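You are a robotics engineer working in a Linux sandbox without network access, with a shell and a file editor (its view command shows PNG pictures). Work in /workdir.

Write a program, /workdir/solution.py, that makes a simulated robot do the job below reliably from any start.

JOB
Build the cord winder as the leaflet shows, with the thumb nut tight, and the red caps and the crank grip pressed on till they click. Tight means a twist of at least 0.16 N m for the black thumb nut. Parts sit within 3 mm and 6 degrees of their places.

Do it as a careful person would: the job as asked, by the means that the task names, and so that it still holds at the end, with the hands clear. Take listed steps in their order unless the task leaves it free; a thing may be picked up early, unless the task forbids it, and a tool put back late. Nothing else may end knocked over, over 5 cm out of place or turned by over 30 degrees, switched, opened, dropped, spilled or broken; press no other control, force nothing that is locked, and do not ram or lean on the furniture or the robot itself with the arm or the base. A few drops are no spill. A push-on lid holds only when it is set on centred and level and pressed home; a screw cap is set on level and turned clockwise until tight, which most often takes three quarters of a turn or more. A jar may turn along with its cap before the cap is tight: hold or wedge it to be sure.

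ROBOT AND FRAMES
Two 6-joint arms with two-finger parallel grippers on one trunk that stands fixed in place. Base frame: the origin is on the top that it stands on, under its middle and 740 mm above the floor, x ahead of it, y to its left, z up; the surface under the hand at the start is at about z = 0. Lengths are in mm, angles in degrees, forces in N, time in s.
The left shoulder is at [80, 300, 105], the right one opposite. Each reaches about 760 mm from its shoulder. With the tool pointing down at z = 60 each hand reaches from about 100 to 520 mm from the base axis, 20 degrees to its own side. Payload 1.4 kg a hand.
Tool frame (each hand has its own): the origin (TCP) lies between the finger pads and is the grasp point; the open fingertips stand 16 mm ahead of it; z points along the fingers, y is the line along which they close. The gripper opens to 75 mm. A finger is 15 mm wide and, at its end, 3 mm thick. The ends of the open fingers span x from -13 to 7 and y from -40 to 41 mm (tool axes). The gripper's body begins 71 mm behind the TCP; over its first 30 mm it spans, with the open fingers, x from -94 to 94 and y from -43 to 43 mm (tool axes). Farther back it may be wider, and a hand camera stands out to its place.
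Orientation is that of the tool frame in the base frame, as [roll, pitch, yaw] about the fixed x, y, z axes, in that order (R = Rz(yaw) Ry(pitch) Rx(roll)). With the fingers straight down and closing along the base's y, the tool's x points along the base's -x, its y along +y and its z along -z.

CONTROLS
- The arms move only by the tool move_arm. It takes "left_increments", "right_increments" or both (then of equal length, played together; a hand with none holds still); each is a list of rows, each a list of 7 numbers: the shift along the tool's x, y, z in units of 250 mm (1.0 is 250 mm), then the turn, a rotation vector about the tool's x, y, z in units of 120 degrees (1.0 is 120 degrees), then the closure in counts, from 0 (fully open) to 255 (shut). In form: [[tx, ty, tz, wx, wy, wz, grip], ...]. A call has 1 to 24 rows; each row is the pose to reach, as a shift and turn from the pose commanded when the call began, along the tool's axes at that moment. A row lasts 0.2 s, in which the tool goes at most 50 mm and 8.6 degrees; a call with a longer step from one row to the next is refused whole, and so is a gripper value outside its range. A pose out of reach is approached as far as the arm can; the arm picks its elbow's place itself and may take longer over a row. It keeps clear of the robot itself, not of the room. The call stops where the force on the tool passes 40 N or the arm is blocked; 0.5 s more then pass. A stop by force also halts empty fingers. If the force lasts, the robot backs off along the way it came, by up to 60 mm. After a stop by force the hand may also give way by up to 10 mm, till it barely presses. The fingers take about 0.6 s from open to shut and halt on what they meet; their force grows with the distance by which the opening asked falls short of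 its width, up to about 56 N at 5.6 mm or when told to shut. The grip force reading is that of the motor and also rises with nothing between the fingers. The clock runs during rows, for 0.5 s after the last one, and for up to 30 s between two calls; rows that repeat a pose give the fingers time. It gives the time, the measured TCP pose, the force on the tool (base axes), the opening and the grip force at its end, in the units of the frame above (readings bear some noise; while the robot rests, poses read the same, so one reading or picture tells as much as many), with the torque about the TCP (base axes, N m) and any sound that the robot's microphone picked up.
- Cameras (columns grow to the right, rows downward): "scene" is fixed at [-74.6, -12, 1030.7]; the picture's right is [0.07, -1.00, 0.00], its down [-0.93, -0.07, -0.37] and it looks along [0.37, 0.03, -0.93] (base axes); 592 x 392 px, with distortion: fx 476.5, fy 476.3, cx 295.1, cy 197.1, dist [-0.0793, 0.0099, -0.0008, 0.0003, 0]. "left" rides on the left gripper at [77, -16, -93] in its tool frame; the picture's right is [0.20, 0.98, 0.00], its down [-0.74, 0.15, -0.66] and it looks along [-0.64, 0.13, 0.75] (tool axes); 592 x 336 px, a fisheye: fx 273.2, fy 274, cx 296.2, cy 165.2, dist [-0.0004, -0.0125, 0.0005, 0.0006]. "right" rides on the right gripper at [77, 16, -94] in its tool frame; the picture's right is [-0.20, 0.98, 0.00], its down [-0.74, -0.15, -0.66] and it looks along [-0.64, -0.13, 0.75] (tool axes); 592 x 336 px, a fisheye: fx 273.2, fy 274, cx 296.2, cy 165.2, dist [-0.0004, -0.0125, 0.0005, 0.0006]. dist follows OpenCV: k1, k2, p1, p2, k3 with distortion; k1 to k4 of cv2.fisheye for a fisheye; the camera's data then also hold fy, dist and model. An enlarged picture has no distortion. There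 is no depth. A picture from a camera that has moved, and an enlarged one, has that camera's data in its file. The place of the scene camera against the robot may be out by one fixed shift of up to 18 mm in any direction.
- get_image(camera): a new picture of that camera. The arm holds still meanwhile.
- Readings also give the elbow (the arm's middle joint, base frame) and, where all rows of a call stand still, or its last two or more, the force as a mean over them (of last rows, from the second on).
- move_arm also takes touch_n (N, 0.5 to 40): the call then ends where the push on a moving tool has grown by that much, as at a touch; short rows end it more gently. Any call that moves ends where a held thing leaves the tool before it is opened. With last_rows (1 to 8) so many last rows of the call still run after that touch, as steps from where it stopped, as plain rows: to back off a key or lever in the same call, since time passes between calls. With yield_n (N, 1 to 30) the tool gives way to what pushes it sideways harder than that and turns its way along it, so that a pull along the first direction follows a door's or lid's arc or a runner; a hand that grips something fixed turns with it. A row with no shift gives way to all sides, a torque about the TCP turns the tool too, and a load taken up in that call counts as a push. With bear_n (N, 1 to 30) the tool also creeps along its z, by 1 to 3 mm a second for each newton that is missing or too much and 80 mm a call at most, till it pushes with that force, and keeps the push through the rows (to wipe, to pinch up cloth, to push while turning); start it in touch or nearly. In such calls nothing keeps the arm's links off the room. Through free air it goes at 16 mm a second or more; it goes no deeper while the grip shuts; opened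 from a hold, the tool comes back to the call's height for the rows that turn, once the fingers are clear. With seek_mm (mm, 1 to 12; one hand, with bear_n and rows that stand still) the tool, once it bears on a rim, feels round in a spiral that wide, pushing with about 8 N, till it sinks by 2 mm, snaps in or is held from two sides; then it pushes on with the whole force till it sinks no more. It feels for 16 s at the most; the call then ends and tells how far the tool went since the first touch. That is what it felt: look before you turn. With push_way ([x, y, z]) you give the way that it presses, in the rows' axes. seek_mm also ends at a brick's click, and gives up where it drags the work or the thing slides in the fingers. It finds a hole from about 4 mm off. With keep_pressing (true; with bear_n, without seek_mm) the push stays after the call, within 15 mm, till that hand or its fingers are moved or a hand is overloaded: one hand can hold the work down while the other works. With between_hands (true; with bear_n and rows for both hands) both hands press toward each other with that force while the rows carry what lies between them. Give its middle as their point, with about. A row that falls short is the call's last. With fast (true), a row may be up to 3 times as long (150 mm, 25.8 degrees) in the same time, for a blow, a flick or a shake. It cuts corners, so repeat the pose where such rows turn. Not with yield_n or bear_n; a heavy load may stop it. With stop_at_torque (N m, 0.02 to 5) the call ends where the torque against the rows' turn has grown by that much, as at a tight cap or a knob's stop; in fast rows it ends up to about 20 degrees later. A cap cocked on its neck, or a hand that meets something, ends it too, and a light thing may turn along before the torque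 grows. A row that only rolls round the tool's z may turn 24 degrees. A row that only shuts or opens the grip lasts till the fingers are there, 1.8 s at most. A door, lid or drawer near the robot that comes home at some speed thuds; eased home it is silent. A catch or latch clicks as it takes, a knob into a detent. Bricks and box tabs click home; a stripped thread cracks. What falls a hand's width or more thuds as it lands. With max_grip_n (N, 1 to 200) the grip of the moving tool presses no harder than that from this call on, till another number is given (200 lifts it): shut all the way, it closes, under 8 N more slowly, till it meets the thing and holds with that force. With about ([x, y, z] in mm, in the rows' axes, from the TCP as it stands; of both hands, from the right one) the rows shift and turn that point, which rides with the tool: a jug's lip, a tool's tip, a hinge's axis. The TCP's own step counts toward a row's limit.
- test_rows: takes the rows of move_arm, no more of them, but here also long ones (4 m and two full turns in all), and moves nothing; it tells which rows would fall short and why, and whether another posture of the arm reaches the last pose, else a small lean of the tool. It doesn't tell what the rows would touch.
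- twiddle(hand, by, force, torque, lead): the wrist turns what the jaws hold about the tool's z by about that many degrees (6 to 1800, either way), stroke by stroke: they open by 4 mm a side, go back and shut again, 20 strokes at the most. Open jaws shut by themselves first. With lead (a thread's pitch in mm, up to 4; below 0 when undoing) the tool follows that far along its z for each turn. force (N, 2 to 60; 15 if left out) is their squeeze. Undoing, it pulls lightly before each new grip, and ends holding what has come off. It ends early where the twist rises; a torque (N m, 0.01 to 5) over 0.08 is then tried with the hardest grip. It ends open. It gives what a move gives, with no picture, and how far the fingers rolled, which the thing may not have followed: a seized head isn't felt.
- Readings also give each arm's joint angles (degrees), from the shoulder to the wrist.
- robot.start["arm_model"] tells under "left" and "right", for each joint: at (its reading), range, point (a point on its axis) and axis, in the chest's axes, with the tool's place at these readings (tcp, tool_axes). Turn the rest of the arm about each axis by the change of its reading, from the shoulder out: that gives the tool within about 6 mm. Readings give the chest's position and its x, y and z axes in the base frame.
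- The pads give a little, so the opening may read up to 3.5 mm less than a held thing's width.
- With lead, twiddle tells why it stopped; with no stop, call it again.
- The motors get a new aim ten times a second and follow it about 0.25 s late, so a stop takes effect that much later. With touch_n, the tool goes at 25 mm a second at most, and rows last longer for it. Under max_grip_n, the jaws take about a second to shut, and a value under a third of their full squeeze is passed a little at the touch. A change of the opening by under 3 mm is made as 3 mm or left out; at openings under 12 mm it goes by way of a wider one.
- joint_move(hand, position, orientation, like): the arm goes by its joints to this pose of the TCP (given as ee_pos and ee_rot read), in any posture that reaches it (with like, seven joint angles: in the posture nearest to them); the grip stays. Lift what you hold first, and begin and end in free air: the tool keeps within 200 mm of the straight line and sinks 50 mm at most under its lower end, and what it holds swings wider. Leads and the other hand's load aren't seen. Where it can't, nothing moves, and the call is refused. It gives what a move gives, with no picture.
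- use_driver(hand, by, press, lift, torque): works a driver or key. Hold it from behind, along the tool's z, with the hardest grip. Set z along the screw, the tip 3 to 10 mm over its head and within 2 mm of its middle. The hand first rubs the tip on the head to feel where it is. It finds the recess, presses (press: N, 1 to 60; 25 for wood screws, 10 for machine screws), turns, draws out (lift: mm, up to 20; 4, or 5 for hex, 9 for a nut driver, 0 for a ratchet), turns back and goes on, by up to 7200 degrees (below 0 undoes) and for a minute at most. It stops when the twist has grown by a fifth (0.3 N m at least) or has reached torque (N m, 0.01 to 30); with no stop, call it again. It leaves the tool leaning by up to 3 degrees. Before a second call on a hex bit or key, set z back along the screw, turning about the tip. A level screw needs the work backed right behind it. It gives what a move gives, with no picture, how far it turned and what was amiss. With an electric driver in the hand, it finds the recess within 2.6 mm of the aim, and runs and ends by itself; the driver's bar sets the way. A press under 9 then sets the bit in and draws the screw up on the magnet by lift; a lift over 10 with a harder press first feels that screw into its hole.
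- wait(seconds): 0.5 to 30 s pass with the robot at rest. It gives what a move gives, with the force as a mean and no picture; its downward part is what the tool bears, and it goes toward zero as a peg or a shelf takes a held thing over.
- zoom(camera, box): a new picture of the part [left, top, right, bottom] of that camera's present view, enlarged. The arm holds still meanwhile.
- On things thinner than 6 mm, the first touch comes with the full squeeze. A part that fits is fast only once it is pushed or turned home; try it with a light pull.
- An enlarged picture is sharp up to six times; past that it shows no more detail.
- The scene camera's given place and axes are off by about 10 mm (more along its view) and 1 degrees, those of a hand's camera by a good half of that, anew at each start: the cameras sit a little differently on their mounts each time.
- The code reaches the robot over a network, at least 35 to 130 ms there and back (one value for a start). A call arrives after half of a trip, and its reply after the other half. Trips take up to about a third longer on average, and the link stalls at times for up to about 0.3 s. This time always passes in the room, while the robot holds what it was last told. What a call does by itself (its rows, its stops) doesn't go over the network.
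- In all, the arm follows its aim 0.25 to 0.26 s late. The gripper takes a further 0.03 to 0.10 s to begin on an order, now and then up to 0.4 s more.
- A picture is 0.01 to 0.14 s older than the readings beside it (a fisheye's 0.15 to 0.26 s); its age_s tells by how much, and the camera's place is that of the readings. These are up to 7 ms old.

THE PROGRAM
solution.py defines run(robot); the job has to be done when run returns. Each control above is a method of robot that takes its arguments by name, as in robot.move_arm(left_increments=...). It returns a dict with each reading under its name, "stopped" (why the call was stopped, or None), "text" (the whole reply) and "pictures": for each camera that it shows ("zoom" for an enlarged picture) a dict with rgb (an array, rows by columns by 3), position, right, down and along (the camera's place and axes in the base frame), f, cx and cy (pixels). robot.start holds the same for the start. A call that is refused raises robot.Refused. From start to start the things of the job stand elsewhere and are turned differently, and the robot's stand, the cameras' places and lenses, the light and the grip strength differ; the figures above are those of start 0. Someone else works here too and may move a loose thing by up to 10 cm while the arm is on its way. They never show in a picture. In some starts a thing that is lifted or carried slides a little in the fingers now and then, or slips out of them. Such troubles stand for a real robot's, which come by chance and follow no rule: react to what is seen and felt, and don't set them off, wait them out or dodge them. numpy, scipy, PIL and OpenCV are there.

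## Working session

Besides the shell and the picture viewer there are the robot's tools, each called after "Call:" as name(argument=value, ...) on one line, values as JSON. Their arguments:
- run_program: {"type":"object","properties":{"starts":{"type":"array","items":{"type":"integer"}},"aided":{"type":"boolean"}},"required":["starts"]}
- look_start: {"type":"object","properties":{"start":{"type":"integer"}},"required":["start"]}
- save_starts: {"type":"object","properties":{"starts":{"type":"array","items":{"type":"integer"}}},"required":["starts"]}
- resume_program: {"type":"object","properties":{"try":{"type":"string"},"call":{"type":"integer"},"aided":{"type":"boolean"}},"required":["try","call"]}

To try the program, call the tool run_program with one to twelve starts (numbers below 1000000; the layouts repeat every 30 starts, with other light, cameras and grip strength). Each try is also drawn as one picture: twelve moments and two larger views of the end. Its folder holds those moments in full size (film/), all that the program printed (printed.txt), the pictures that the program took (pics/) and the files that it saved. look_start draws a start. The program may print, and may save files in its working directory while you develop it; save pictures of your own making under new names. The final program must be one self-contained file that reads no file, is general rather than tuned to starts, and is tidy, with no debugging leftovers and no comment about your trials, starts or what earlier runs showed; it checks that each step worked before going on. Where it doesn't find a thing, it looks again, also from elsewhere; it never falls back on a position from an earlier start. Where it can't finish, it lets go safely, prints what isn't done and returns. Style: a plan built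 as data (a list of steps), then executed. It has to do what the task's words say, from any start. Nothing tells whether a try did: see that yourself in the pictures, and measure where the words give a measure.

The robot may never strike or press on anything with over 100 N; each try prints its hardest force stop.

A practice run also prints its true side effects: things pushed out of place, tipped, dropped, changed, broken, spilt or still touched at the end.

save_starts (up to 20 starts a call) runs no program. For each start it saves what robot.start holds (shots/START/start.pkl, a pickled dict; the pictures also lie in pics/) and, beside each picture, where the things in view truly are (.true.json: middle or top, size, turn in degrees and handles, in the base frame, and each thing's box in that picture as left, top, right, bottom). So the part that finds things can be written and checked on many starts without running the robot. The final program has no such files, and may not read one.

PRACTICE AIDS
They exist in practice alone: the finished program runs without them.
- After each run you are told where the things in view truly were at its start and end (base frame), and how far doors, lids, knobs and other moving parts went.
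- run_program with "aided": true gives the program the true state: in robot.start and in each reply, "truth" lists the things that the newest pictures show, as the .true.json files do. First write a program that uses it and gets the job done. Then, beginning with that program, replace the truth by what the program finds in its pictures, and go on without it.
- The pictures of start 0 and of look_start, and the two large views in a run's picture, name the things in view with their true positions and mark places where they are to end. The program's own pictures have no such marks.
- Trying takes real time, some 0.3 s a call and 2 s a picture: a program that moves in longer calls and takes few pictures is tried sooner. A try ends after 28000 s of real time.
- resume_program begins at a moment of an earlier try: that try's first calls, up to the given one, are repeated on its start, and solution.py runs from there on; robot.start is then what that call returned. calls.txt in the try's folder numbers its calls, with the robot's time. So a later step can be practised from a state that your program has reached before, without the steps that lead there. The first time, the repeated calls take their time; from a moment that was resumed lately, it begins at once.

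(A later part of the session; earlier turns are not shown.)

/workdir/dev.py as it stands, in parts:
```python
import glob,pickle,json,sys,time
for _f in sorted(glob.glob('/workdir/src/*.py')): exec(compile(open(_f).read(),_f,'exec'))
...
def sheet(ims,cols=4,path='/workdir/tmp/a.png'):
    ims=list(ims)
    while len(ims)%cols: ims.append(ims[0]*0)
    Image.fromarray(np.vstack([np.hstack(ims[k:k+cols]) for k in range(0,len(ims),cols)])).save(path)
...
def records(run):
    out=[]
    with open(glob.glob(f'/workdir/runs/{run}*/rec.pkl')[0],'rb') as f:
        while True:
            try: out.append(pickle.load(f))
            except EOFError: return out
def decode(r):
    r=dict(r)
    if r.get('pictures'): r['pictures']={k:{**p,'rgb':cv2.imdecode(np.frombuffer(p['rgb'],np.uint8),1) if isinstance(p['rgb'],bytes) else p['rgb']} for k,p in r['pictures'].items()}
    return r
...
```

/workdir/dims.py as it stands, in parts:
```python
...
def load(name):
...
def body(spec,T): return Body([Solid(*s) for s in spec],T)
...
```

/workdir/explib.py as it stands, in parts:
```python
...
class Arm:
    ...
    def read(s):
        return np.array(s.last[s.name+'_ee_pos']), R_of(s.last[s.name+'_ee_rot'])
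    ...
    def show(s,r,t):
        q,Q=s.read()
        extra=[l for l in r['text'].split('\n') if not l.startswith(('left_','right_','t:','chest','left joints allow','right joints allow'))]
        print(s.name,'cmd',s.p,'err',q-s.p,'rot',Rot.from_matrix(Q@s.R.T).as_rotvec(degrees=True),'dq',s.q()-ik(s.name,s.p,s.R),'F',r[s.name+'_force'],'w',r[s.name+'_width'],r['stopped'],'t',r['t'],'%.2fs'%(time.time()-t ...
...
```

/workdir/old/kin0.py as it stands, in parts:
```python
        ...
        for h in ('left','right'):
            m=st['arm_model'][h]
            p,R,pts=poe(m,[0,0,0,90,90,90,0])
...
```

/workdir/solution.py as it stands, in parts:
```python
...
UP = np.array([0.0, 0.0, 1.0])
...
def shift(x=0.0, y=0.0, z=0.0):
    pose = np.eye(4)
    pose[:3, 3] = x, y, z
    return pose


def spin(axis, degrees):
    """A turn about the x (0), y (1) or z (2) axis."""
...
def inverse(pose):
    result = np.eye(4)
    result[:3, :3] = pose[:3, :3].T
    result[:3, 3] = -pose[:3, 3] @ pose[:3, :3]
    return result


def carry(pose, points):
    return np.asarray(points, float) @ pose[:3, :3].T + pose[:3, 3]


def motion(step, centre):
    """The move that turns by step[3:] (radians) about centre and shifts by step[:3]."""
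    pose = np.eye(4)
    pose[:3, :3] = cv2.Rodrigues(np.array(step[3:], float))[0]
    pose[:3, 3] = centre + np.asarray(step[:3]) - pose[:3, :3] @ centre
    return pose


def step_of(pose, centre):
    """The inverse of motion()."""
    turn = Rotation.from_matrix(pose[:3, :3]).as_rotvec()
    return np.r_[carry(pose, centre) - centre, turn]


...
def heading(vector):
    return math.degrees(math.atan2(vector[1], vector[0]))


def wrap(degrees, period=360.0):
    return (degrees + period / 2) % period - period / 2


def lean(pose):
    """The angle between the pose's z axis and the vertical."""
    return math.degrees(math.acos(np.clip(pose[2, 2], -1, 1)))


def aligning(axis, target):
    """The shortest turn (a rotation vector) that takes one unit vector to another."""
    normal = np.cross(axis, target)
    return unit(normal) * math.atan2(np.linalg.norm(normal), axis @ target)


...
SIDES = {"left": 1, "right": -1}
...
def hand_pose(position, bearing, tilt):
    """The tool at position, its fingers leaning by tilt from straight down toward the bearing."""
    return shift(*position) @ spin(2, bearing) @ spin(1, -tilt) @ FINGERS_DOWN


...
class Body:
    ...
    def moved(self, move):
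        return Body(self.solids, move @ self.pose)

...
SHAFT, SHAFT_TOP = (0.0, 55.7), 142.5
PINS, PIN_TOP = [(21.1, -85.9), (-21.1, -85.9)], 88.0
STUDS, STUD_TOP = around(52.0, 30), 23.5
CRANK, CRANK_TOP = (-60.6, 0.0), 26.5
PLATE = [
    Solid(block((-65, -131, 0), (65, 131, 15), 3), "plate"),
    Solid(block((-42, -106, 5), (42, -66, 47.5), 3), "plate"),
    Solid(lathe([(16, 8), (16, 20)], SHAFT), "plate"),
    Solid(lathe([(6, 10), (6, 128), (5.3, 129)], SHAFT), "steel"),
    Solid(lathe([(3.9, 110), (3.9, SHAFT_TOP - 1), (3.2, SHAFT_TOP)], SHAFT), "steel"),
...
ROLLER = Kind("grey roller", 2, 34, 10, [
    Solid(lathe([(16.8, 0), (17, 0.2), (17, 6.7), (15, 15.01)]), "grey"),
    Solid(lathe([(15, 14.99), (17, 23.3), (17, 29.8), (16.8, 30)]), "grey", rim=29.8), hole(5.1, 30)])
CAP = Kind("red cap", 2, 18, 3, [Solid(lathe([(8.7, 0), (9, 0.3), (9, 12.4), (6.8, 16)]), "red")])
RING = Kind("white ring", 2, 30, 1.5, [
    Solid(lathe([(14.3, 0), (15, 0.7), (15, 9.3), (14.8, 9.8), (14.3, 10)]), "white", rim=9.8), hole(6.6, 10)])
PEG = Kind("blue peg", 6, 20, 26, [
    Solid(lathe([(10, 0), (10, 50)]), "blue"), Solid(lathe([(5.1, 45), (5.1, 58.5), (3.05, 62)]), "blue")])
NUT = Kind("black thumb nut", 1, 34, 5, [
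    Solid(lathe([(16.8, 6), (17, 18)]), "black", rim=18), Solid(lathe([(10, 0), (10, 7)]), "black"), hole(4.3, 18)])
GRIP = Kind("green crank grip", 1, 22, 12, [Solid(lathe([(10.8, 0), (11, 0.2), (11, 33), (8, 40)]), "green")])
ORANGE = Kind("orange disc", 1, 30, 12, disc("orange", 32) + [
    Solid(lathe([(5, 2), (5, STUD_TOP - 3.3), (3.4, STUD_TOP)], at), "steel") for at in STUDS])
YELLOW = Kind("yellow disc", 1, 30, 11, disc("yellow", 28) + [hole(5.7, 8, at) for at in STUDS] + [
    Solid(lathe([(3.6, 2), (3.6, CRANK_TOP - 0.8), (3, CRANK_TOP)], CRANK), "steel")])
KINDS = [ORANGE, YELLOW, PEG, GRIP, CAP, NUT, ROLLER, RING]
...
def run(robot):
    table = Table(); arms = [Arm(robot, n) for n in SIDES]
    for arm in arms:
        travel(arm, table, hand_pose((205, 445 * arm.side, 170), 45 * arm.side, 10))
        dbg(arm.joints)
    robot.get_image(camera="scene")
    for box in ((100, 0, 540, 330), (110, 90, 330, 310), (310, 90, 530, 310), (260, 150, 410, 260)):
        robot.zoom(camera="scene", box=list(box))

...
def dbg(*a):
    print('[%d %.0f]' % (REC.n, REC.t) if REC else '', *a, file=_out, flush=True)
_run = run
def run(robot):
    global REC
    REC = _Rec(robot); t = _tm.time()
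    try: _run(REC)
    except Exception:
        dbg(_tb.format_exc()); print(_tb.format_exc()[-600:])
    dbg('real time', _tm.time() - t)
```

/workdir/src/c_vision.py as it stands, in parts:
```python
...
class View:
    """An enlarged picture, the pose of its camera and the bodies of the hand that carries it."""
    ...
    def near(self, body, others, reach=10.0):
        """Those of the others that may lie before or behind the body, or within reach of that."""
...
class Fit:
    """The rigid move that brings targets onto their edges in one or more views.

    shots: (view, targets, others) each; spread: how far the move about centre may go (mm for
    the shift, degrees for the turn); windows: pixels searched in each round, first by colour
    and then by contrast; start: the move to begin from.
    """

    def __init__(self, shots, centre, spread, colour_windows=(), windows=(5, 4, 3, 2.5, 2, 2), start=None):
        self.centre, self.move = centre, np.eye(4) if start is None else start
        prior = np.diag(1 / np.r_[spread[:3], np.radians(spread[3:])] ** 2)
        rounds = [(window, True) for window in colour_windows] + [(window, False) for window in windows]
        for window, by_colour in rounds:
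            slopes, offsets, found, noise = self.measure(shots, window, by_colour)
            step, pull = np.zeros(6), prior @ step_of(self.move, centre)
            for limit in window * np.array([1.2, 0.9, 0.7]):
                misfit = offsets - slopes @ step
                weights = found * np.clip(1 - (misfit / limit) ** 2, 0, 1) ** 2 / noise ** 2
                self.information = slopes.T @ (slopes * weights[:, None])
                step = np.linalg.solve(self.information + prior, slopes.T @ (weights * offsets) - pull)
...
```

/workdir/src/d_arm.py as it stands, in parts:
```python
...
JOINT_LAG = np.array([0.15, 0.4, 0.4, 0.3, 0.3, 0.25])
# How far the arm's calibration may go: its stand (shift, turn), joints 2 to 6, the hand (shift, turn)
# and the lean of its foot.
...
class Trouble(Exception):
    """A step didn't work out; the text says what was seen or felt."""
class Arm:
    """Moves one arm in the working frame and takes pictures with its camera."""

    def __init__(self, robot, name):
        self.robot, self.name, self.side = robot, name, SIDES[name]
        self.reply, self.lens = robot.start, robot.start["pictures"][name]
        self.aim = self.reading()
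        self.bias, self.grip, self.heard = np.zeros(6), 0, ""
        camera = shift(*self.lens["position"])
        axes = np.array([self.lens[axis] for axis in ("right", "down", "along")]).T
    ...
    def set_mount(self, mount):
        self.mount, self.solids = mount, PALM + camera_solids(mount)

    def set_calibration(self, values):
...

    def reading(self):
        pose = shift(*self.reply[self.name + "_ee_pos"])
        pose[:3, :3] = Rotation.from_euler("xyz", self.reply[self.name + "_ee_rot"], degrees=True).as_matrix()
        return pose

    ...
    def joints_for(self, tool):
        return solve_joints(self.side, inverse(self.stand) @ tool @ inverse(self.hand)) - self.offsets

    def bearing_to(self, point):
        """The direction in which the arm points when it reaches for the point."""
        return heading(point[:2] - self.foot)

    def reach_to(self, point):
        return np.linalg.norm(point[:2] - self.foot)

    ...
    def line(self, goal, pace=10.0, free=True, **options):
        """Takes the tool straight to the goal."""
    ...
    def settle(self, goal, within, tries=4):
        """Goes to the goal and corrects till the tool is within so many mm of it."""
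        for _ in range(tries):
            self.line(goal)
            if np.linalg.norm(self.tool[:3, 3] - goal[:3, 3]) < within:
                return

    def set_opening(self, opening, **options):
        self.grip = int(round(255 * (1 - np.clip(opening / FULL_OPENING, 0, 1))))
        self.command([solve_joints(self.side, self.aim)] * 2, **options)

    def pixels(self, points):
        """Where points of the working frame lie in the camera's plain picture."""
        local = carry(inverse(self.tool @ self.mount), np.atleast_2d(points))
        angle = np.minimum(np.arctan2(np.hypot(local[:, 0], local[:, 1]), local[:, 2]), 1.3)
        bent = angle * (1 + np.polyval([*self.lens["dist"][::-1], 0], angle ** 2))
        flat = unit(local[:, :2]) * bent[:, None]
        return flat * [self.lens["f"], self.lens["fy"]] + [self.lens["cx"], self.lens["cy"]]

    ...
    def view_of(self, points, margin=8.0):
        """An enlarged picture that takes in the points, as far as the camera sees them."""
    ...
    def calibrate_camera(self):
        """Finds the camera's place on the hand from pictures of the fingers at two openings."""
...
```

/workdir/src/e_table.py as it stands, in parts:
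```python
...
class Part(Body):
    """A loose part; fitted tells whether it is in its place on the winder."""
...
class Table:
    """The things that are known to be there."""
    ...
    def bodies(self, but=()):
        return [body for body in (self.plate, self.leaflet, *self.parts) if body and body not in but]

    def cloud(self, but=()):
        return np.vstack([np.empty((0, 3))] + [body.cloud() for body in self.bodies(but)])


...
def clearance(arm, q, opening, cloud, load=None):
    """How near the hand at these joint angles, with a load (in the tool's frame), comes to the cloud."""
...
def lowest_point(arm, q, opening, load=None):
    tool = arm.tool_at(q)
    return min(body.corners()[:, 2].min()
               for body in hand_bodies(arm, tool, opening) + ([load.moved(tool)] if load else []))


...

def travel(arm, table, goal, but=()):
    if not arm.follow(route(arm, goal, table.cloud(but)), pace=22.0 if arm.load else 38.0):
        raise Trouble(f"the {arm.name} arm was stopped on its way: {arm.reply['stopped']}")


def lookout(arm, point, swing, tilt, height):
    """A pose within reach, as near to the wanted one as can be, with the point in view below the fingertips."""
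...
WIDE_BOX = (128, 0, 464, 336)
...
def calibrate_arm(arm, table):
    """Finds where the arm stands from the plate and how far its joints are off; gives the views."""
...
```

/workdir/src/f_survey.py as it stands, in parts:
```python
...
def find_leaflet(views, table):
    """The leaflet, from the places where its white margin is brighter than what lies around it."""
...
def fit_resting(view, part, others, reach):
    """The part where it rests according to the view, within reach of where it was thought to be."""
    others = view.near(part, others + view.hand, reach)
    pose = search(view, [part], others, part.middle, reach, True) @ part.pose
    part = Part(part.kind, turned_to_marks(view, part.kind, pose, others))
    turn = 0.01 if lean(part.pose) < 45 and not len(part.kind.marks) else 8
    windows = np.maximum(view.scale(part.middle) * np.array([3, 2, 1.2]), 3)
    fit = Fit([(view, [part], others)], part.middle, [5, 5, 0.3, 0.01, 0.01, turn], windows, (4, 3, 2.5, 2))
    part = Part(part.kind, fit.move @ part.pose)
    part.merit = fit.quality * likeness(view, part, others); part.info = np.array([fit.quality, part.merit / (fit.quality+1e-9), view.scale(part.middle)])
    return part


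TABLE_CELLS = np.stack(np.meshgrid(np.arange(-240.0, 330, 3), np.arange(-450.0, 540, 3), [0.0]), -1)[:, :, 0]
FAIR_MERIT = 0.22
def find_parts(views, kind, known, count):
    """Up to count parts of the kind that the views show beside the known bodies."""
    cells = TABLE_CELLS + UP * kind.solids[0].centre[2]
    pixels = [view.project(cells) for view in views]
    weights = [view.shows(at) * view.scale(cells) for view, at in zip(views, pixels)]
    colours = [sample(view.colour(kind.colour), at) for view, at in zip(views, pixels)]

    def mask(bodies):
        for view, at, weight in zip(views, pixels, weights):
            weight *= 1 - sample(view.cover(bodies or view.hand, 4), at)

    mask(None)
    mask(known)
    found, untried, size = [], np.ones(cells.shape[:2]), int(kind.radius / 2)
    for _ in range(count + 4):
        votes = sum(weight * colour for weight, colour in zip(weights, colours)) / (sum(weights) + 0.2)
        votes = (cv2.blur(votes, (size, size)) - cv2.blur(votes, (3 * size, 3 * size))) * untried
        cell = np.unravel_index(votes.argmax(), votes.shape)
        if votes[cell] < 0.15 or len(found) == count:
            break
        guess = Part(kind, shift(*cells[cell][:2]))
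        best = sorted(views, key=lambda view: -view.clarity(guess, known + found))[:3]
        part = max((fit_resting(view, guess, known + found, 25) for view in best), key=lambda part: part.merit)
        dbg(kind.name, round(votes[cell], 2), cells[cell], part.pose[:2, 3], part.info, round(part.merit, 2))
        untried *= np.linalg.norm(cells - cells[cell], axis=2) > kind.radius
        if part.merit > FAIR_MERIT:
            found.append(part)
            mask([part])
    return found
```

```bash
cd /workdir && python3 - <<'E'
p='/workdir/src/f_survey.py'; s=open(p).read()
s=s.replace('np.arange(-240.0, 330, 3)','np.arange(-210.0, 330, 3)').replace('(sum(weights) + 0.2)','(sum(weights) + 0.8)').replace('range(count + 4)','range(count + 7)').replace('votes[cell] < 0.15','votes[cell] < 0.12')
s=s.replace("; part.info = np.array([fit.quality, part.merit / (fit.quality+1e-9), view.scale(part.middle)])","").replace("part.info, round","round")
s+='''

# Places to look at for loose parts (for the left arm), each with the hand's tilt.
LOOKOUTS = [((130, 120, 0), 30), ((150, 240, 0), 25), ((130, 370, 0), 20), ((-70, 320, 0), 5)]
MIRROR_Y = 60.0


def park(arm, table):
    bearing = math.radians(25 * arm.side)
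    place = arm.foot + 215 * np.array([math.cos(bearing), math.sin(bearing)])
    travel(arm, table, hand_pose((*place, 175), math.degrees(bearing), 10))


def look_around(arm, table):
    views = []
    for (x, y, z), tilt in LOOKOUTS:
        travel(arm, table, lookout(arm, (x, y if arm.side > 0 else MIRROR_Y - y, z), 0, tilt, 180))
        views.append(arm.view(WIDE_BOX))
    park(arm, table)
    return views


def survey(arms, table):
    for arm in arms:
        travel(arm, table, hand_pose((300, 380 * arm.side, 150), 25 * arm.side, 8))
        arm.calibrate_camera()
    views = []
    for arm in arms:
        arm.set_opening(0)
        views += calibrate_arm(arm, table) + look_around(arm, table)
        dbg(arm.name, arm.calibration)
    table.leaflet = find_leaflet(views, table)
    for kind in KINDS:
        table.parts += find_parts(views, kind, table.bodies(), kind.count)
'''
open(p,'w').write(s)

p='/workdir/src/c_vision.py'; s=open(p).read()
s=s.replace('''    and then by contrast; start: the move to begin from.
    """

    def __init__(self, shots, centre, spread, colour_windows=(), windows=(5, 4, 3, 2.5, 2, 2), start=None):
        self.centre, self.move = centre, np.eye(4) if start is None else start
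        prior = np.diag(1 / np.r_[spread[:3], np.radians(spread[3:])] ** 2)
''','''    and then by contrast; axes: a pose along whose axes the spread is given.
    """

    def __init__(self, shots, centre, spread, colour_windows=(), windows=(5, 4, 3, 2.5, 2, 2), axes=np.eye(4)):
        self.centre, self.move = centre, np.eye(4)
        turned = np.kron(np.eye(2), axes[:3, :3])
        prior = turned @ np.diag(1 / np.r_[spread[:3], np.radians(spread[3:])] ** 2) @ turned.T
''')
open(p,'w').write(s)

p='/workdir/src/e_table.py'; s=open(p).read()
s=s.replace('''def travel(arm, table, goal, but=()):
''','''def travel(arm, table, goal, but=()):
    arm.set_calibration(arm.calibration)
''')
open(p,'w').write(s)
E
cat > src/g_work.py <<'E'


# ------------------------------------------------------------------ choosing a grasp

PINCH, FINGERTIP = 11.0, 16.0
HOVER, ABOVE, GAP = 50.0, 22.0, 4.0
PICK_PLAY, RELEASE_PLAY = 13.0, 8.0


class Step:
    """One part to be put on a post that stands at a place on the plate or on a carrier.

    top and seat: the heights of the post's end and of the fitted part's foot; finish: what
    brings the part home once it is over the post.
    """

    def __init__(self, name, kind, carrier, at, top, seat, finish):
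        self.name, self.kind, self.carrier, self.finish = name, kind, carrier, finish
        self.at, self.top, self.seat = at, top, seat

    def pose(self, table, height):
        """The pose of the part with its foot at this height on the post."""
        return (table.fitted(self.carrier)[0].pose if self.carrier else np.eye(4)) @ shift(*self.at, height)


def grasp_pose(foot, kind, bearing, tilt):
    """The tool as it holds an upright part whose foot is at the given point."""
    corner = (FINGERTIP - PINCH) * math.cos(math.radians(tilt)) + 6 * abs(math.sin(math.radians(tilt)))
    return hand_pose(foot + UP * (kind.tips + corner), bearing, tilt) @ shift(z=-PINCH)


def ease(arm, tools, opening, cloud, load=None):
    """How comfortably the hand takes these poses: 0 with room to spare, below -10 not at all."""
    joints = [arm.joints_for(tool) for tool in tools]
    room = min(map(joint_room, joints))
    if room < 1.5 or min(arm.reach_to(tool[:3, 3]) for tool in tools) < 120:
        return -99.0
    cloud = cloud[cloud[:, 2] > min(lowest_point(arm, q, opening) for q in joints) - 1]
    free = min(clearance(arm, q, opening, cloud, load) for q in joints)
    return -99.0 if free < 1.5 else 1.5 * min(free - 8, 0) + 0.5 * min(room - 6, 0)


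def best_bearing(arm, point, rate, bearings=None):
    """The rating and bearing that rate best, with a liking for the arm's own direction."""
    own = arm.bearing_to(point)
    best = (-99.0, own)
    for bearing in sorted(own + np.arange(-90, 91, 10) if bearings is None else bearings,
                          key=lambda bearing: abs(wrap(bearing - own))):
        cost = (wrap(bearing - own) / 45) ** 2
        if -cost > best[0]:
            best = max(best, (rate(bearing) - cost, bearing))
    return best


def lowest_hold(step):
    """The height down to which the hand can take the part before the post's end meets its palm."""
    return max(step.seat, step.top - step.kind.tips - 66)


class Grasp:
    """How one arm takes a part and brings it to its post: a tilt, and a bearing at each end."""

    def __init__(self, arm, table, step, part, tilt):
        self.arm, self.part, self.tilt = arm, part, tilt
        kind, cloud = part.kind, table.cloud([part])
        feet = [step.pose(table, height)[:3, 3] for height in (lowest_hold(step), step.top + ABOVE)]

        def rate_pick(bearing):
            tool = grasp_pose(part.pose[:3, 3], kind, bearing, tilt)
            tools = [tool @ shift(z=-back) for back in (0, HOVER / 2, HOVER)] + [shift(z=30) @ tool]
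            return ease(arm, tools, kind.width + PICK_PLAY, cloud)

        def rate_place(bearing):
            tools = [grasp_pose(foot, kind, bearing, tilt) for foot in feet]
            return ease(arm, tools, kind.width + RELEASE_PLAY, cloud)

        place, self.place_bearing = best_bearing(arm, feet[0], rate_place)
        bearings = None
        if len(kind.marks):
            turn = heading(part.pose[:2, 0]) - wanted_yaw(table, kind)
            bearings = [self.place_bearing + turn + more for more in range(0, 360, 60 if kind is ORANGE else 360)]
        pick, self.pick_bearing = best_bearing(arm, part.pose[:3, 3], rate_pick, bearings) if place > -50 else (0, 0)
        self.rating = pick + place - ((tilt - 20) / 12) ** 2


def wanted_yaw(table, kind):
    """The turn of a disc in its place: the crank toward the robot, the holes over the pegs."""
    return wrap(heading(table.fitted(ORANGE)[0].pose[:2, 0]), 60) if kind is YELLOW else 0.0


def choose_grasp(arms, table, step):
    options = [(arm, part) for part in table.loose(step.kind) for arm in arms]
    options.sort(key=lambda option: option[0].reach_to(option[1].pose[:3, 3]))
    best = None
    for arm, part in options:
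        for tilt in (20, 27, 13, 34, 6, 41):
            grasp = Grasp(arm, table, step, part, tilt)
            if best is None or grasp.rating > best.rating:
                best = grasp
            if best.rating > -1.5:
                return best
    if best is None or best.rating < -40:
        raise Trouble(f"no hand can take a {step.kind.name} to its place")
    return best


# ------------------------------------------------------------------ taking a part

def padded(body, margin):
    corners = body.corners()
    return np.vstack([corners + way * margin for way in np.vstack([np.eye(3), -np.eye(3)])])


def fine_fit(view, part, others, spread, reach, axes=np.eye(4)):
    """The fit of a part that is known to within reach."""
    others = view.near(part, others + view.hand)
    scale = view.scale(part.middle)
    windows = [max(5.0, scale * size) for size in (2.5, 1.6, 1.0, 0.6) if size <= reach]
    by_colour = windows if part.kind.colour not in ("white", "black") else []
    return Fit([(view, [part], others)], part.middle, spread, by_colour,
               windows[len(by_colour):] + [5, 4, 3, 2.5, 2, 2], axes)


def sight_loose(arm, table, part, reach):
    """Looks at a part on the table and brings its pose up to date; gives its foot as the arm sees it."""
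    view = arm.view_of(padded(part, reach))
    others = table.bodies([part])
    seen = fit_resting(view, part, others, reach)
    if seen.merit < FAIR_MERIT:
        raise Trouble(f"the {part.kind.name} isn't where it was")
    fit = fine_fit(view, seen, others, [3, 3, 0.7, 0.3, 0.3, 3 if len(part.kind.marks) else 0.01], 1)
    foot = carry(fit.move, seen.pose[:3, 3])
    dbg('sight', part.kind.name, foot, foot - part.pose[:3, 3], 'merit %.2f q %.2f' % (seen.merit, fit.quality))
    part.pose = shift(*foot[:2]) @ spin(2, heading((fit.move @ seen.pose)[:2, 0]))
    return foot


def sight_held(arm, table, view, reach):
    """Brings the pose of the part in the hand up to date."""
    tool = arm.tool
    part = Part(arm.load.kind, tool @ arm.load.pose)
    spread = np.array([1.5, 0.4, 1.5, 0.5, 3, 0.5]) * max(reach, 0.5)
    fit = fine_fit(view, part, table.bodies(), spread, reach, tool)
    change = step_of(inverse(tool) @ fit.move @ tool, arm.load.middle)
    arm.load.pose = inverse(tool) @ fit.move @ part.pose
    dbg('held', 'q %.2f' % fit.quality, 'change', change[:3], np.degrees(change[3:]), 'at', arm.load.pose[:3, 3], 'lean %.1f' % lean(tool @ arm.load.pose))
    return fit.quality


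def pick(grasp, table):
    arm, part, kind = grasp.arm, grasp.part, grasp.part.kind

    def tool_for(foot, back):
        return grasp_pose(foot, kind, grasp.pick_bearing, grasp.tilt) @ shift(z=-back)

    arm.set_opening(kind.width + PICK_PLAY)
    travel(arm, table, tool_for(part.pose[:3, 3], HOVER))
    foot = sight_loose(arm, table, part, 20)
    arm.line(tool_for(foot, 16))
    foot = sight_loose(arm, table, part, 5)
    arm.settle(tool_for(foot, 0), 1.2, 3)
    dbg('grasp error', arm.tool[:3, 3] - tool_for(foot, 0)[:3, 3])
    arm.set_opening(0)
    dbg('closed', arm.opening, arm.reply[arm.name + '_grip_force'], arm.tool[:3, 3] - tool_for(foot, 0)[:3, 3])
    held = inverse(arm.tool) @ shift(z=foot[2]) @ part.pose
    held[1, 3] = 0
    table.parts.remove(part)
    arm.load = Part(kind, held)
    arm.line(shift(z=25) @ arm.tool)
    sight_held(arm, table, arm.view_of(padded(arm.load.moved(arm.tool), 3)), 2)


# ------------------------------------------------------------------ putting a part on its post

def sight_fixture(arm, table, step, view, reach):
    """Ties the arm's frame to what the post stands on, as the view shows it."""
    reel = table.reel()
    targets = reel if step.carrier else [table.plate] + [part for part in table.parts if part.fitted]
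    others = table.bodies(targets) + view.hand + ([arm.load.moved(arm.tool)] if arm.load else [])
    end = step.pose(table, step.top)[:3, 3]
    centre = np.r_[SHAFT, end[2]] if step.carrier else end
    windows = [max(5.0, view.scale(end) * size) for size in (3, 2, 1.2, 0.6) if size <= reach]
    spread = reach * np.array([1, 1, 1, 0.15, 0.15, 1 if step.carrier else 0.15])
    fit = Fit([(view, targets, others)], centre, spread, windows, windows[-2:] + [4, 3, 2.5, 2, 2])
    turn = motion([0, 0, 0, 0, 0, step_of(fit.move, centre)[5] if step.carrier else 0], centre)
    for part in reel:
        part.pose = turn @ part.pose
    arm.correct(turn @ inverse(fit.move), view)
    change = step_of(fit.move, end)
    dbg('fixture', 'q %.2f n %d' % (fit.quality, fit.count), change[:3], np.degrees(change[3:]))
    return fit.quality


def holding_at(arm, pose, bearing, tilt):
    """The tool, near the given bearing and tilt, with which the held part has this pose."""
    tool = hand_pose((0, 0, 0), bearing, tilt)
    held = tool @ arm.load.pose
    held = motion(np.r_[0, 0, 0, aligning(held[:3, 2], pose[:3, 2])], held[:3, 3]) @ held
    turn = heading((inverse(pose) @ held)[:2, 0])
    if len(arm.load.kind.marks):
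        turn = 60 * round(turn / 60)
    return pose @ spin(2, turn) @ inverse(arm.load.pose)


def offset_of(arm, table, step):
    """Where the held part's foot is against the post's end."""
    return carry(arm.tool, arm.load.pose[:3, 3]) - step.pose(table, step.top)[:3, 3]


def bring(grasp, table, step):
    arm = grasp.arm

    def tool_for(height):
        pose = step.pose(table, height) @ spin(2, wanted_yaw(table, step.kind))
        return holding_at(arm, pose, grasp.place_bearing, grasp.tilt)

    def look(reach):
        end = step.pose(table, step.top)[:3, 3]
        view = arm.view_of(np.vstack([padded(arm.load.moved(arm.tool), 2), end - 20 * UP]))
        sight_held(arm, table, view, reach)
        sight_fixture(arm, table, step, view, 0.6)
        dbg('offset', offset_of(arm, table, step))

    travel(arm, table, tool_for(step.top + ABOVE))
    sight_fixture(arm, table, step, arm.view(WIDE_BOX), 3)
    look(2)
    for _ in range(4):
        arm.line(tool_for(step.top + GAP), pace=6)
        dbg('moved', offset_of(arm, table, step))
        look(1)
        if np.linalg.norm(offset_of(arm, table, step)[:2]) < 0.6:
            break
    return tool_for


def lower(arm, table, step, tool_for, height, **options):
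    arm.line(tool_for(height), pace=3, free=False, **options)
    dbg('lowered to', round(height - step.top, 1), offset_of(arm, table, step), 'F', arm.reply[arm.name + '_force'], arm.reply['stopped'], 'w', arm.opening, arm.reply.get('sound'))
    return offset_of(arm, table, step)[2] + step.top


def set_down(arm, table, step, tool_for):
    for height in (step.top - 4, step.top - 10, lowest_hold(step)):
        lower(arm, table, step, tool_for, height)


def press_on(arm, table, step, tool_for):
    for height in (step.top - 3, step.seat, step.seat - 5, step.seat - 10, step.seat - 15, step.seat - 20):
        lower(arm, table, step, tool_for, height)
        dbg(arm.heard[-400:])
        if 'click' in arm.heard:
            break
    arm.line(arm.tool, free=False)


def screw_on(arm, table, step, tool_for):
    raise Trouble("not written")


def fit_part(arms, table, step):
    grasp = choose_grasp(arms, table, step)
    arm = grasp.arm
    dbg('STEP', step.name, arm.name, grasp.part.pose[:2, 3], 'tilt', grasp.tilt, 'bearings %.0f %.0f' % (grasp.pick_bearing, grasp.place_bearing), 'rating %.1f' % grasp.rating)
    for other in arms:
        if other is not arm and other.reach_to(other.tool[:3, 3]) > 230:
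            park(other, table)
    pick(grasp, table)
    tool_for = bring(grasp, table, step)
    step.finish(arm, table, step, tool_for)
    part = Part(step.kind, step.pose(table, step.seat) @ spin(2, heading((inverse(step.pose(table, 0)) @ arm.tool @ arm.load.pose)[:2, 0])))
    arm.view_of(padded(part, 10))
    arm.set_opening(step.kind.width + RELEASE_PLAY)
    above = tool_for(step.top + ABOVE)
    arm.load, part.fitted = None, True
    table.parts.append(part)
    arm.line(above)
    view = arm.view_of(padded(part, 15))
    sight_fixture(arm, table, step, view, 1.2)
    fit = fine_fit(view, part, table.bodies([part]), [0.5, 0.5, 4, 1, 1, 2], 2.5)
    dbg('seated', 'q %.2f' % fit.quality, step_of(fit.move, part.middle)[:3], np.degrees(step_of(fit.move, part.middle)[3:]))


PLAN = [
    *[Step(f"grey roller {n}", ROLLER, None, at, PIN_TOP, 46.4, set_down) for n, at in enumerate(PINS, 1)],
    *[Step(f"red cap {n}", CAP, None, at, PIN_TOP, 76.9, press_on) for n, at in enumerate(PINS, 1)],
    Step("lower white ring", RING, None, SHAFT, SHAFT_TOP, 20.4, set_down),
    Step("orange disc", ORANGE, None, SHAFT, SHAFT_TOP, 30.4, set_down),
    *[Step(f"blue peg {n}", PEG, ORANGE, at, STUD_TOP, 8.0, set_down) for n, at in enumerate(STUDS, 1)],
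    Step("yellow disc", YELLOW, None, SHAFT, SHAFT_TOP, 88.4, set_down),
    Step("upper white ring", RING, None, SHAFT, SHAFT_TOP, 116.4, set_down),
    Step("black thumb nut", NUT, None, SHAFT, SHAFT_TOP, 126.7, screw_on),
    Step("green crank grip", GRIP, YELLOW, CRANK, CRANK_TOP, 8.5, press_on),
]


def run(robot):
    arms, table = [Arm(robot, name) for name in SIDES], Table()
    survey(arms, table)
    for step in PLAN:
        fit_part(arms, table, step)
E
python3 - <<'E'
p='/workdir/src/e_table.py'; s=open(p).read()
s=s.replace('''    def cloud(self, but=()):''','''    def loose(self, kind):
        return [part for part in self.parts if part.kind is kind and not part.fitted]

    def fitted(self, kind):
        return [part for part in self.parts if part.kind is kind and part.fitted]

    def reel(self):
        """The fitted parts that turn together on the shaft."""
        return [part for kind in (ORANGE, PEG, YELLOW, GRIP) for part in self.fitted(kind)]

    def cloud(self, but=()):''')
open(p,'w').write(s)
p='/workdir/src/d_arm.py'; s=open(p).read()
s=s.replace('''    def reading(self):''','''    def correct(self, move, view):
        """Takes the arm, and the view that it has just taken, to be off by this move hereabouts."""
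        self.stand = move @ self.stand
        view.camera, view.hand = move @ view.camera, [body.moved(move) for body in view.hand]

    def reading(self):''')
open(p,'w').write(s)
E
cat > harness.py <<'E'

# ---- dev harness
import pickle as _pk, time as _tm, traceback as _tb, sys as _sys, os as _os, base64 as _b64
np.set_printoptions(precision=2, suppress=True, linewidth=200)
class _Rec:
    def __init__(s, robot):
        s._r = robot; s.start = robot.start; s.Refused = robot.Refused; s.calls = []; s.truth = None; s.t = 0
        s.f = open('rec.pkl', 'wb'); _pk.dump(('start', {}, robot.start), s.f); s.n = 0; s.k = 0
    def __getattr__(s, name):
        def call(**kw):
            r = getattr(s._r, name)(**kw); s.n += 1; s.k = 0; s.t = r.get('t', s.t)
            q = dict(r)
            if q.get('pictures'):
                q['pictures'] = {k: {**p, 'rgb': cv2.imencode('.jpg', p['rgb'], [cv2.IMWRITE_JPEG_QUALITY, 97, cv2.IMWRITE_JPEG_SAMPLING_FACTOR, 0x111111])[1].tobytes()} for k, p in q['pictures'].items()}
            _pk.dump((name, kw, q), s.f); s.f.flush()
            if r.get('truth'): s.truth = r['truth']
            return r
        return call
_out = open('out.txt', 'w'); REC = None; _fits = open('fits.pkl', 'wb')
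def dbg(*a):
    print('[%d %.0f]' % (REC.n, REC.t) if REC else '', *a, file=_out, flush=True)
_fit = Fit.__init__
def _fit2(self, shots, *a, **k):
    _fit(self, shots, *a, **k)
    v = shots[0][0]
    _pk.dump((getattr(v, 'n', -1), self.outlines[0].pixels.astype(np.float32), self.matched[:len(self.outlines[0].pixels)]), _fits); _fits.flush()
Fit.__init__ = _fit2
_view = View.__init__
def _view2(self, *a, **k):
    _view(self, *a, **k); self.n = REC.n
View.__init__ = _view2
def _save(arms, table, index):
    A = [{k: v for k, v in a.__dict__.items() if k in ('aim', 'bias', 'grip', 'mount', 'grey', 'calibration', 'reply')} for a in arms]
    for d, a in zip(A, arms):
        d['lens'] = {**a.lens, 'rgb': a.lens['rgb'].shape}; d['reply'] = {k: v for k, v in a.reply.items() if k not in ('pictures', 'truth', 'arm_model')}
    S = dict(n=REC.n, index=index, arms=A, leaflet=table.leaflet.pose if table.leaflet else None, parts=[(KINDS.index(p.kind), p.pose, p.fitted) for p in table.parts])
    _pk.dump(S, open('state_%02d.pkl' % index, 'wb')); dbg('state', index, 'saved at call', REC.n)
def _load(robot, S):
    arms = []; table = Table()
    for name, d in zip(SIDES, S['arms']):
        robot.start = {**d['reply'], 'pictures': {name: {**d['lens'], 'rgb': np.full(d['lens']['rgb'], 128, np.uint8)}}}
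        a = Arm(robot, name); a.__dict__.update({k: v for k, v in d.items() if k != 'lens'}); a.set_mount(a.mount); a.set_calibration(a.calibration); arms.append(a)
    table.plate = Body(PLATE, np.eye(4)); table.leaflet = Body(LEAFLET, S['leaflet']) if S['leaflet'] is not None else None
    for k, pose, fitted in S['parts']:
        p = Part(KINDS[k], pose); p.fitted = fitted; table.parts.append(p)
    return arms, table
_PLAN = list(PLAN); _fit_part = fit_part
def fit_part(arms, table, step):
    _save(arms, table, _PLAN.index(step)); _ST[:] = arms, table
    if _PLAN.index(step) >= _STOP: raise _Stop()
    return _fit_part(arms, table, step)
class _Stop(BaseException): pass
_run = run; _ST = []
def run(robot):
    global REC
    REC = _Rec(robot); t = _tm.time()
    try:
        if _STATE:
            S = _pk.loads(_b64.b64decode(_STATE)); REC.n = S['n']; arms, table = _load(REC, S)
            if 'experiment' in globals(): experiment(arms, table)
            elif 'build' in globals(): build(arms, table, _PLAN[S['index']:])
            else:
                for step in _PLAN[S['index']:]: fit_part(arms, table, step)
        else: _run(REC)
    except _Stop: pass
    except Exception:
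        dbg(_tb.format_exc()); print(_tb.format_exc()[-300:])
    dbg('real time', _tm.time() - t)
E
cat > build.sh <<'E'
#!/bin/bash
# [STOP=n] [FROM=runs/x/state_NN.pkl] build.sh [extra files...]: library + extras + harness
cd /workdir && cat src/*.py "$@" harness.py > solution.py
echo "_STOP = ${STOP:-99}" >> solution.py
if [ -n "$FROM" ]; then echo "_STATE = '$(base64 -w0 $FROM)'" >> solution.py; python3 -c "import pickle;print('resume at call',pickle.load(open('$FROM','rb'))['n'])"; else echo "_STATE = None" >> solution.py; fi
python3 -m py_compile solution.py
E
cat > show.py <<'E'
# show.py run first last [size] [cols]: the pictures of calls first..last with the last fits drawn in
exec(open('/workdir/dev.py').read())
run=sys.argv[1]; a,b=int(sys.argv[2]),int(sys.argv[3]); size=int(sys.argv[4]) if len(sys.argv)>4 else 300; cols=int(sys.argv[5]) if len(sys.argv)>5 else 1800//size
R=records(run); d=glob.glob(f'/workdir/runs/{run}*')[0]; F={}
n0=int(open(d+'/out.txt').readline()[1:].split()[0]) if not os.path.exists(d+'/state_00.pkl') or open(d+'/out.txt').readline().count('state') else 0
with open(d+'/fits.pkl','rb') as f:
    while True:
        try: n,px,m=pickle.load(f); F.setdefault(n,[]).append((px,m))
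        except EOFError: break
ims=[]
for n,(name,kw,r) in enumerate(R):
    n+=n0
    if a<=n<=b and name in('zoom','get_image'):
        im=list(decode(r)['pictures'].values())[0]['rgb'].copy()
        if not os.environ.get('RAW'):
          for px,m in F.get(n,[])[-2:]:
            for u,k in zip(px,m): cv2.circle(im,tuple(np.round(u*16).astype(int)),16,(255,0,255) if k else (0,255,255),-1,cv2.LINE_AA,4)
        im=cv2.resize(im[::-1,::-1],(size,size),interpolation=cv2.INTER_AREA); cv2.putText(im,str(n),(4,16),0,.5,(255,255,0),1,cv2.LINE_AA); ims.append(im)
sheet(ims,min(cols,len(ims)))
E
sed -i 's/^import glob,pickle,json,sys,time/import glob,pickle,json,sys,time,os/' dev.py
STOP=4 ./build.sh
```

```text
(no output)
```

Call:
run_program(starts=[0])

```text
start 0: the program ran to its end; ended at 177 s after 168 calls; force stops 0; side effects: none; picture: runs/012_start0/film.png
truly, at the start (base frame, mm): orange disc middle [220.0, 218.0, 16.0], turned -95.0 degrees; yellow disc middle [274.0, -310.0, 14.0], turned -92.0 degrees; white ring middle [504.0, 40.0, 5.0], turned -77.0 degrees; white ring middle [461.0, -28.0, 5.0], turned -55.0 degrees; blue peg middle [336.0, 276.0, 31.0], turned -78.0 degrees; blue peg middle [398.0, 213.0, 31.0], turned -121.0 degrees; blue peg middle [463.0, 133.0, 31.0], turned -80.0 degrees; blue peg middle [529.0, 298.0, 31.0], turned -121.0 degrees; blue peg middle [468.0, 241.0, 31.0], turned -53.0 degrees; blue peg middle [410.0, 148.0, 31.0], turned -58.0 degrees; grey roller middle [446.0, -265.0, 15.0], turned -83.0 degrees; grey roller middle [469.0, -324.0, 15.0], turned -93.0 degrees; black thumb nut middle [450.0, -116.0, 9.0], turned -111.0 degrees; green crank grip middle [506.0, -93.0, 20.0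], turned -108.0 degrees; red cap middle [415.0, -338.0, 8.0], turned -60.0 degrees; red cap middle [530.0, -189.0, 8.0], turned -108.0 degrees
truly, at the end (base frame, mm): orange disc middle [220.0, 218.0, 16.0], turned -95.0 degrees; yellow disc middle [274.0, -310.0, 14.0], turned -92.0 degrees; white ring middle [504.0, 40.0, 5.0], turned -77.0 degrees; white ring middle [461.0, -28.0, 5.0], turned -55.0 degrees; blue peg middle [336.0, 276.0, 31.0], turned -78.0 degrees; blue peg middle [398.0, 213.0, 31.0], turned -121.0 degrees; blue peg middle [463.0, 133.0, 31.0], turned -80.0 degrees; blue peg middle [529.0, 298.0, 31.0], turned -121.0 degrees; blue peg middle [468.0, 241.0, 31.0], turned -53.0 degrees; blue peg middle [410.0, 148.0, 31.0], turned -58.0 degrees; grey roller middle [354.0, -145.0, 61.0], turned -60.0 degrees; grey roller middle [312.0, -145.0, 61.0], turned -77.0 degrees; black thumb nut middle [450.0, -116.0, 9.0], turned -111.0 degrees; green crank grip middle [506.0, -93.0, 20.0], turned -108.0 degrees; red cap middle [354.0, -145.0, 85.0], turned -25.0 degrees; red cap middle [312.0, -145.0, 85.0], turned -89.0 degrees
```

```bash
cd /workdir && cut -c1-260 runs/012_start0/out.txt | grep -v '^\[[0-9 ]*\] [a-z ]* 0\.[0-9]* \[' | head -120; python3 show.py 012 58 112
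```

```text
[34 34] left [319.93 -60.4    1.9    0.42   0.6    0.42   3.12   1.07   4.17   0.2    0.49  -0.05  -0.19   0.16  -0.04   0.31  -1.15]
[58 58] right [336.31 -64.5   -0.2   -0.94   0.74  -0.05  -0.35   2.35  -0.45  -0.05   0.41  -0.37  -0.03  -0.1   -0.02  -0.21  -1.19]
[58 58] leaflet 0.8598463571125563 240 20 -1
[58 58] state 0 saved at call 58
[58 58] STEP grey roller 1 right [ 115.64 -206.13] tilt 20 bearings 5 28 rating 0.0
[61 67] sight grey roller [ 115.05 -203.98    1.91] [-0.59  2.15  2.07] merit 0.39 q 0.65
[63 69] sight grey roller [ 114.56 -203.72    2.06] [-0.49  0.27  2.06] merit 0.30 q 0.64
[66 72] grasp error [-0.09  0.36  0.02]
[67 73] closed 32.8 56.1 [-0.29  0.46 -0.08]
[69 74] held q 0.67 change [-0.21 -0.03  0.07] [-0.22 -0.91 -0.21] at [ 4.96  0.01 26.91] lean 0.3
[71 78] fixture q 0.79 n 271 [-0.33  0.86  0.54] [ 0.   -0.27  0.1 ]
[72 78] held q 0.67 change [-0.03 -0.04  0.1 ] [-0.07  0.01 -0.23] at [ 4.93 -0.03 27.  ] lean 0.8
[72 78] fixture q 0.89 n 197 [ 0.07 -0.08  0.55] [ 0.06  0.12 -0.03]
[72 78] offset [-0.45 -0.96 18.55]
[73 79] moved [ 0.12 -0.09  4.98]
[74 79] held q 0.68 change [-0.06  0.03  0.09] [-0.1  -0.01  0.01] at [ 4.87  0.02 27.09] lean 0.3
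[74 79] fixture q 0.87 n 160 [ 0.17 -0.    0.16] [-0.02 -0.   -0.04]
[74 79] offset [ 0.   -0.    4.76]
[75 81] lowered to -4.0 [ 0.56 -0.07 -3.61] F [3.8, 0.4, 2.0] None w 32.8 None
[76 82] lowered to -10.0 [  0.78  -0.17 -11.9 ] F [2.7, 0.4, 0.4] None w 32.8 None
[77 85] lowered to -39.8 [  0.6   -0.35 -39.77] F [0.9, 0.1, 1.1] None w 32.8 None
[81 89] fixture q 0.67 n 650 [ 0.02 -0.09 -0.68] [ 0.15 -0.28  0.13]
[81 89] state 1 saved at call 81
[81 89] STEP grey roller 2 right [ 138.48 -266.44] tilt 20 bearings -4 12 rating -0.2
[84 92] sight grey roller [ 138.6  -264.23    2.25] [0.12 2.21 2.39] merit 0.41 q 0.62
[86 94] sight grey roller [ 137.95 -264.68    2.61] [-0.65 -0.45  2.61] merit 0.44 q 0.65
[89 97] grasp error [ 1.96 -0.32  2.22]
[90 98] closed 32.8 56.0 [ 1.87 -0.43  1.82]
[92 100] held q 0.67 change [-0.55 -0.06  0.39] [-0.07 -1.08 -0.55] at [ 7.49 -0.09 28.23] lean 0.8
[94 104] fixture q 0.84 n 271 [0.28 0.42 1.11] [-0.04 -0.23  0.2 ]
[95 104] held q 0.71 change [ 0.09  0.03 -0.19] [-0.05  0.01  0.14] at [ 7.59 -0.04 28.04] lean 0.2
[95 104] fixture q 0.85 n 367 [-0.11 -0.2   0.2 ] [ 0.05 -0.03 -0.07]
[95 104] offset [-0.21 -0.8  21.35]
[96 106] moved [ 0.61 -0.29  4.84]
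[97 106] held q 0.65 change [-0.05  0.    0.11] [-0.07 -0.01  0.08] at [ 7.54 -0.01 28.15] lean 0.4
[97 106] fixture q 0.82 n 247 [ 0.37  0.13 -0.82] [-0.01  0.05 -0.01]
[97 106] offset [ 0.31 -0.37  5.58]
[98 107] lowered to -4.0 [ 0.26 -0.05 -2.42] F [0.5, -0.2, 1.3] None w 32.8 None
[99 108] lowered to -10.0 [ 0.49 -0.26 -8.33] F [0.9, 0.1, 1.2] None w 32.8 None
[100 112] lowered to -39.8 [  0.44  -0.31 -39.03] F [0.3, -0.3, 2.0] None w 32.8 None
[104 115] fixture q 0.74 n 866 [-0.11 -0.4   0.36] [ 0.08 -0.16 -0.06]
[104 115] state 2 saved at call 104
[104 115] STEP red cap 1 right [  85.05 -279.42] tilt 20 bearings -6 28 rating 0.0
[107 119] sight red cap [  85.71 -278.74    0.96] [0.66 0.68 1.03] merit 0.81 q 0.88
[109 120] sight red cap [  85.58 -277.65    1.52] [-0.13  1.09  1.52] merit 0.72 q 0.80
[110 122] grasp error [0.42 0.66 0.1 ]
[111 123] closed 16.8 56.4 [ 0.22  0.96 -0.  ]
[113 124] held q 0.84 change [ 0.51 -0.04 -0.41] [ 0.15  0.83 -0.25] at [ 4.09 -0.08 19.66] lean 1.1
[115 128] fixture q 0.80 n 399 [-0.34  1.14  0.81] [ 0.17 -0.35  0.25]
[116 128] held q 0.83 change [-0.06 -0.08  0.19] [-0.29 -1.19  0.03] at [ 3.87 -0.11 19.9 ] lean 0.9
[116 128] fixture q 0.69 n 348 [-0.21  0.04  0.17] [-0.07 -0.09 -0.11]
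[116 128] offset [ 1.54  0.3  21.33]
[117 130] moved [-1.39 -1.19  4.48]
[118 130] held q 0.81 change [ 0.08  0.02 -0.13] [ 0.13  1.32 -0.09] at [ 4.13 -0.11 19.71] lean 1.5
[118 130] fixture q 0.66 n 342 [ 0.16 -0.12 -0.65] [-0.09 -0.06 -0.11]
[118 130] offset [-1.81 -1.22  5.23]
[119 131] moved [-0.34 -0.87  2.88]
[120 131] held q 0.81 change [ 0.07  0.04 -0.17] [ 0.06 -0.   -0.07] at [ 4.2  -0.08 19.54] lean 0.4
[120 131] fixture q 0.69 n 395 [ 0.46 -0.69  0.56] [ 0.09  0.01 -0.11]
[120 131] offset [-0.93 -0.22  2.45]
[121 132] moved [-0.24  0.01  3.86]
[122 132] held q 0.85 change [-0.07 -0.03  0.16] [ 0.23 -0.06 -0.11] at [ 4.12 -0.14 19.7 ] lean 0.2
[122 132] fixture q 0.67 n 360 [ 0.41 -0.51 -0.24] [-0.   -0.02 -0.1 ]
[122 132] offset [-0.51  0.52  3.98]
[123 133] moved [0.46 0.15 4.05]
[124 133] held q 0.84 change [-0.02 -0.    0.02] [-0.02 -0.01  0.  ] at [ 4.1  -0.14 19.71] lean 0.3
[124 133] fixture q 0.68 n 365 [ 0.24 -0.75 -0.08] [ 0.08  0.1  -0.09]
[124 133] offset [0.24 0.91 4.12]
[125 135] lowered to -3.0 [ 0.82  0.16 -2.55] F [0.3, 0.8, 0.7] None w 16.8 None
[125 135] ]
right_ee_rot: [176.2, 21.1, -154.3]
right_force: [0.3, 0.8, 0.7]
right_torque: [-0.04, 0.01, 0.0]
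right_width: 16.8
right_grip_force: 56.3
right_joint angles: [25.8, 2.9, 0.0, 107.1, 48.9, 86.3, 0.0]
right_elbow: [90.0, -284.8, 369.0]
right joints allow a turn about the tool's z of: [120.0, -120.0]
chest position: [-0.1, 0.1, 105.0]
chest axes: [[1.0, 0.0, 0.0], [0.0, 1.0, 0.0], [0.0, 0.0, 1.0]]
[126 136] lowered to -9.3 [ 0.54  1.   -6.75] F [-0.2, 0.3, 0.6] None w 16.8 None
[126 136] ight_ee_rot: [176.3, 21.1, -154.2]
right_force: [-0.2, 0.3, 0.6]
right_torque: [-0.01, 0.03, -0.04]
right_width: 16.8
right_grip_force: 56.4
right_joint angles: [25.9, 3.0, 0.0, 108.0, 47.9, 86.3, 0.1]
right_elbow: [90.0, -284.8, 369.0]
right joints allow a turn about the tool's z of: [120.0, -120.0]
chest position: [-0.1, 0.1, 105.0]
chest axes: [[1.0, 0.0, 0.0], [0.0, 1.0, 0.0], [0.0, 0.0, 1.0]]
[127 137] lowered to -14.3 [ 0.97  1.   -8.54] F [1.2, 0.1, 5.3] None w 16.8 None
[127 137] _rot: [176.3, 21.2, -154.2]
right_force: [1.2, 0.1, 5.3]
right_torque: [-0.06, -0.01, -0.02]
right_width: 16.8
right_grip_force: 56.1
right_joint angles: [25.9, 3.1, 0.0, 108.3, 47.5, 86.3, 0.1]
right_elbow: [90.9, -284.9, 369.1]
right joints allow a turn about the tool's z of: [120.0, -120.0]
chest position: [-0.1, 0.1, 105.0]
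chest axes: [[1.0, 0.0, 0.0001], [0.0, 1.0, 0.0], [-0.0001, 0.0, 1.0]]
[128 138] lowered to -19.3 [ 1.11  0.7  -8.93] F [0.6, 0.9, 9.4] None w 16.8 None
[128 138] ee_rot: [176.3, 21.3, -154.3]
right_force: [0.6, 0.9, 9.4]
right_torque: [-0.08, 0.01, 0.04]
right_width: 16.8
right_grip_force: 55.9
right_joint angles: [25.8, 2.9, 0.0, 108.5, 47.2, 86.3, 0.1]
right_elbow: [89.9, -285.1, 369.1]
right joints allow a turn about the tool's z of: [120.0, -120.0]
chest position: [-0.1, 0.1, 105.0]
chest axes: [[1.0, 0.0, 0.0001], [0.0, 1.0, 0.0], [-0.0001, 0.0, 1.0]]
[129 140] lowered to -24.3 [ 1.11  0.85 -9.34] F [0.0, 0.1, 11.1] None w 16.8 None
[129 140] _rot: [176.3, 22.3, -154.2]
right_force: [0.0, 0.1, 11.1]
right_torque: [-0.14, 0.09, -0.02]
right_width: 16.8
right_grip_force: 55.4
right_joint angles: [25.9, 2.1, 0.0, 109.7, 45.9, 86.3, 0.1]
```

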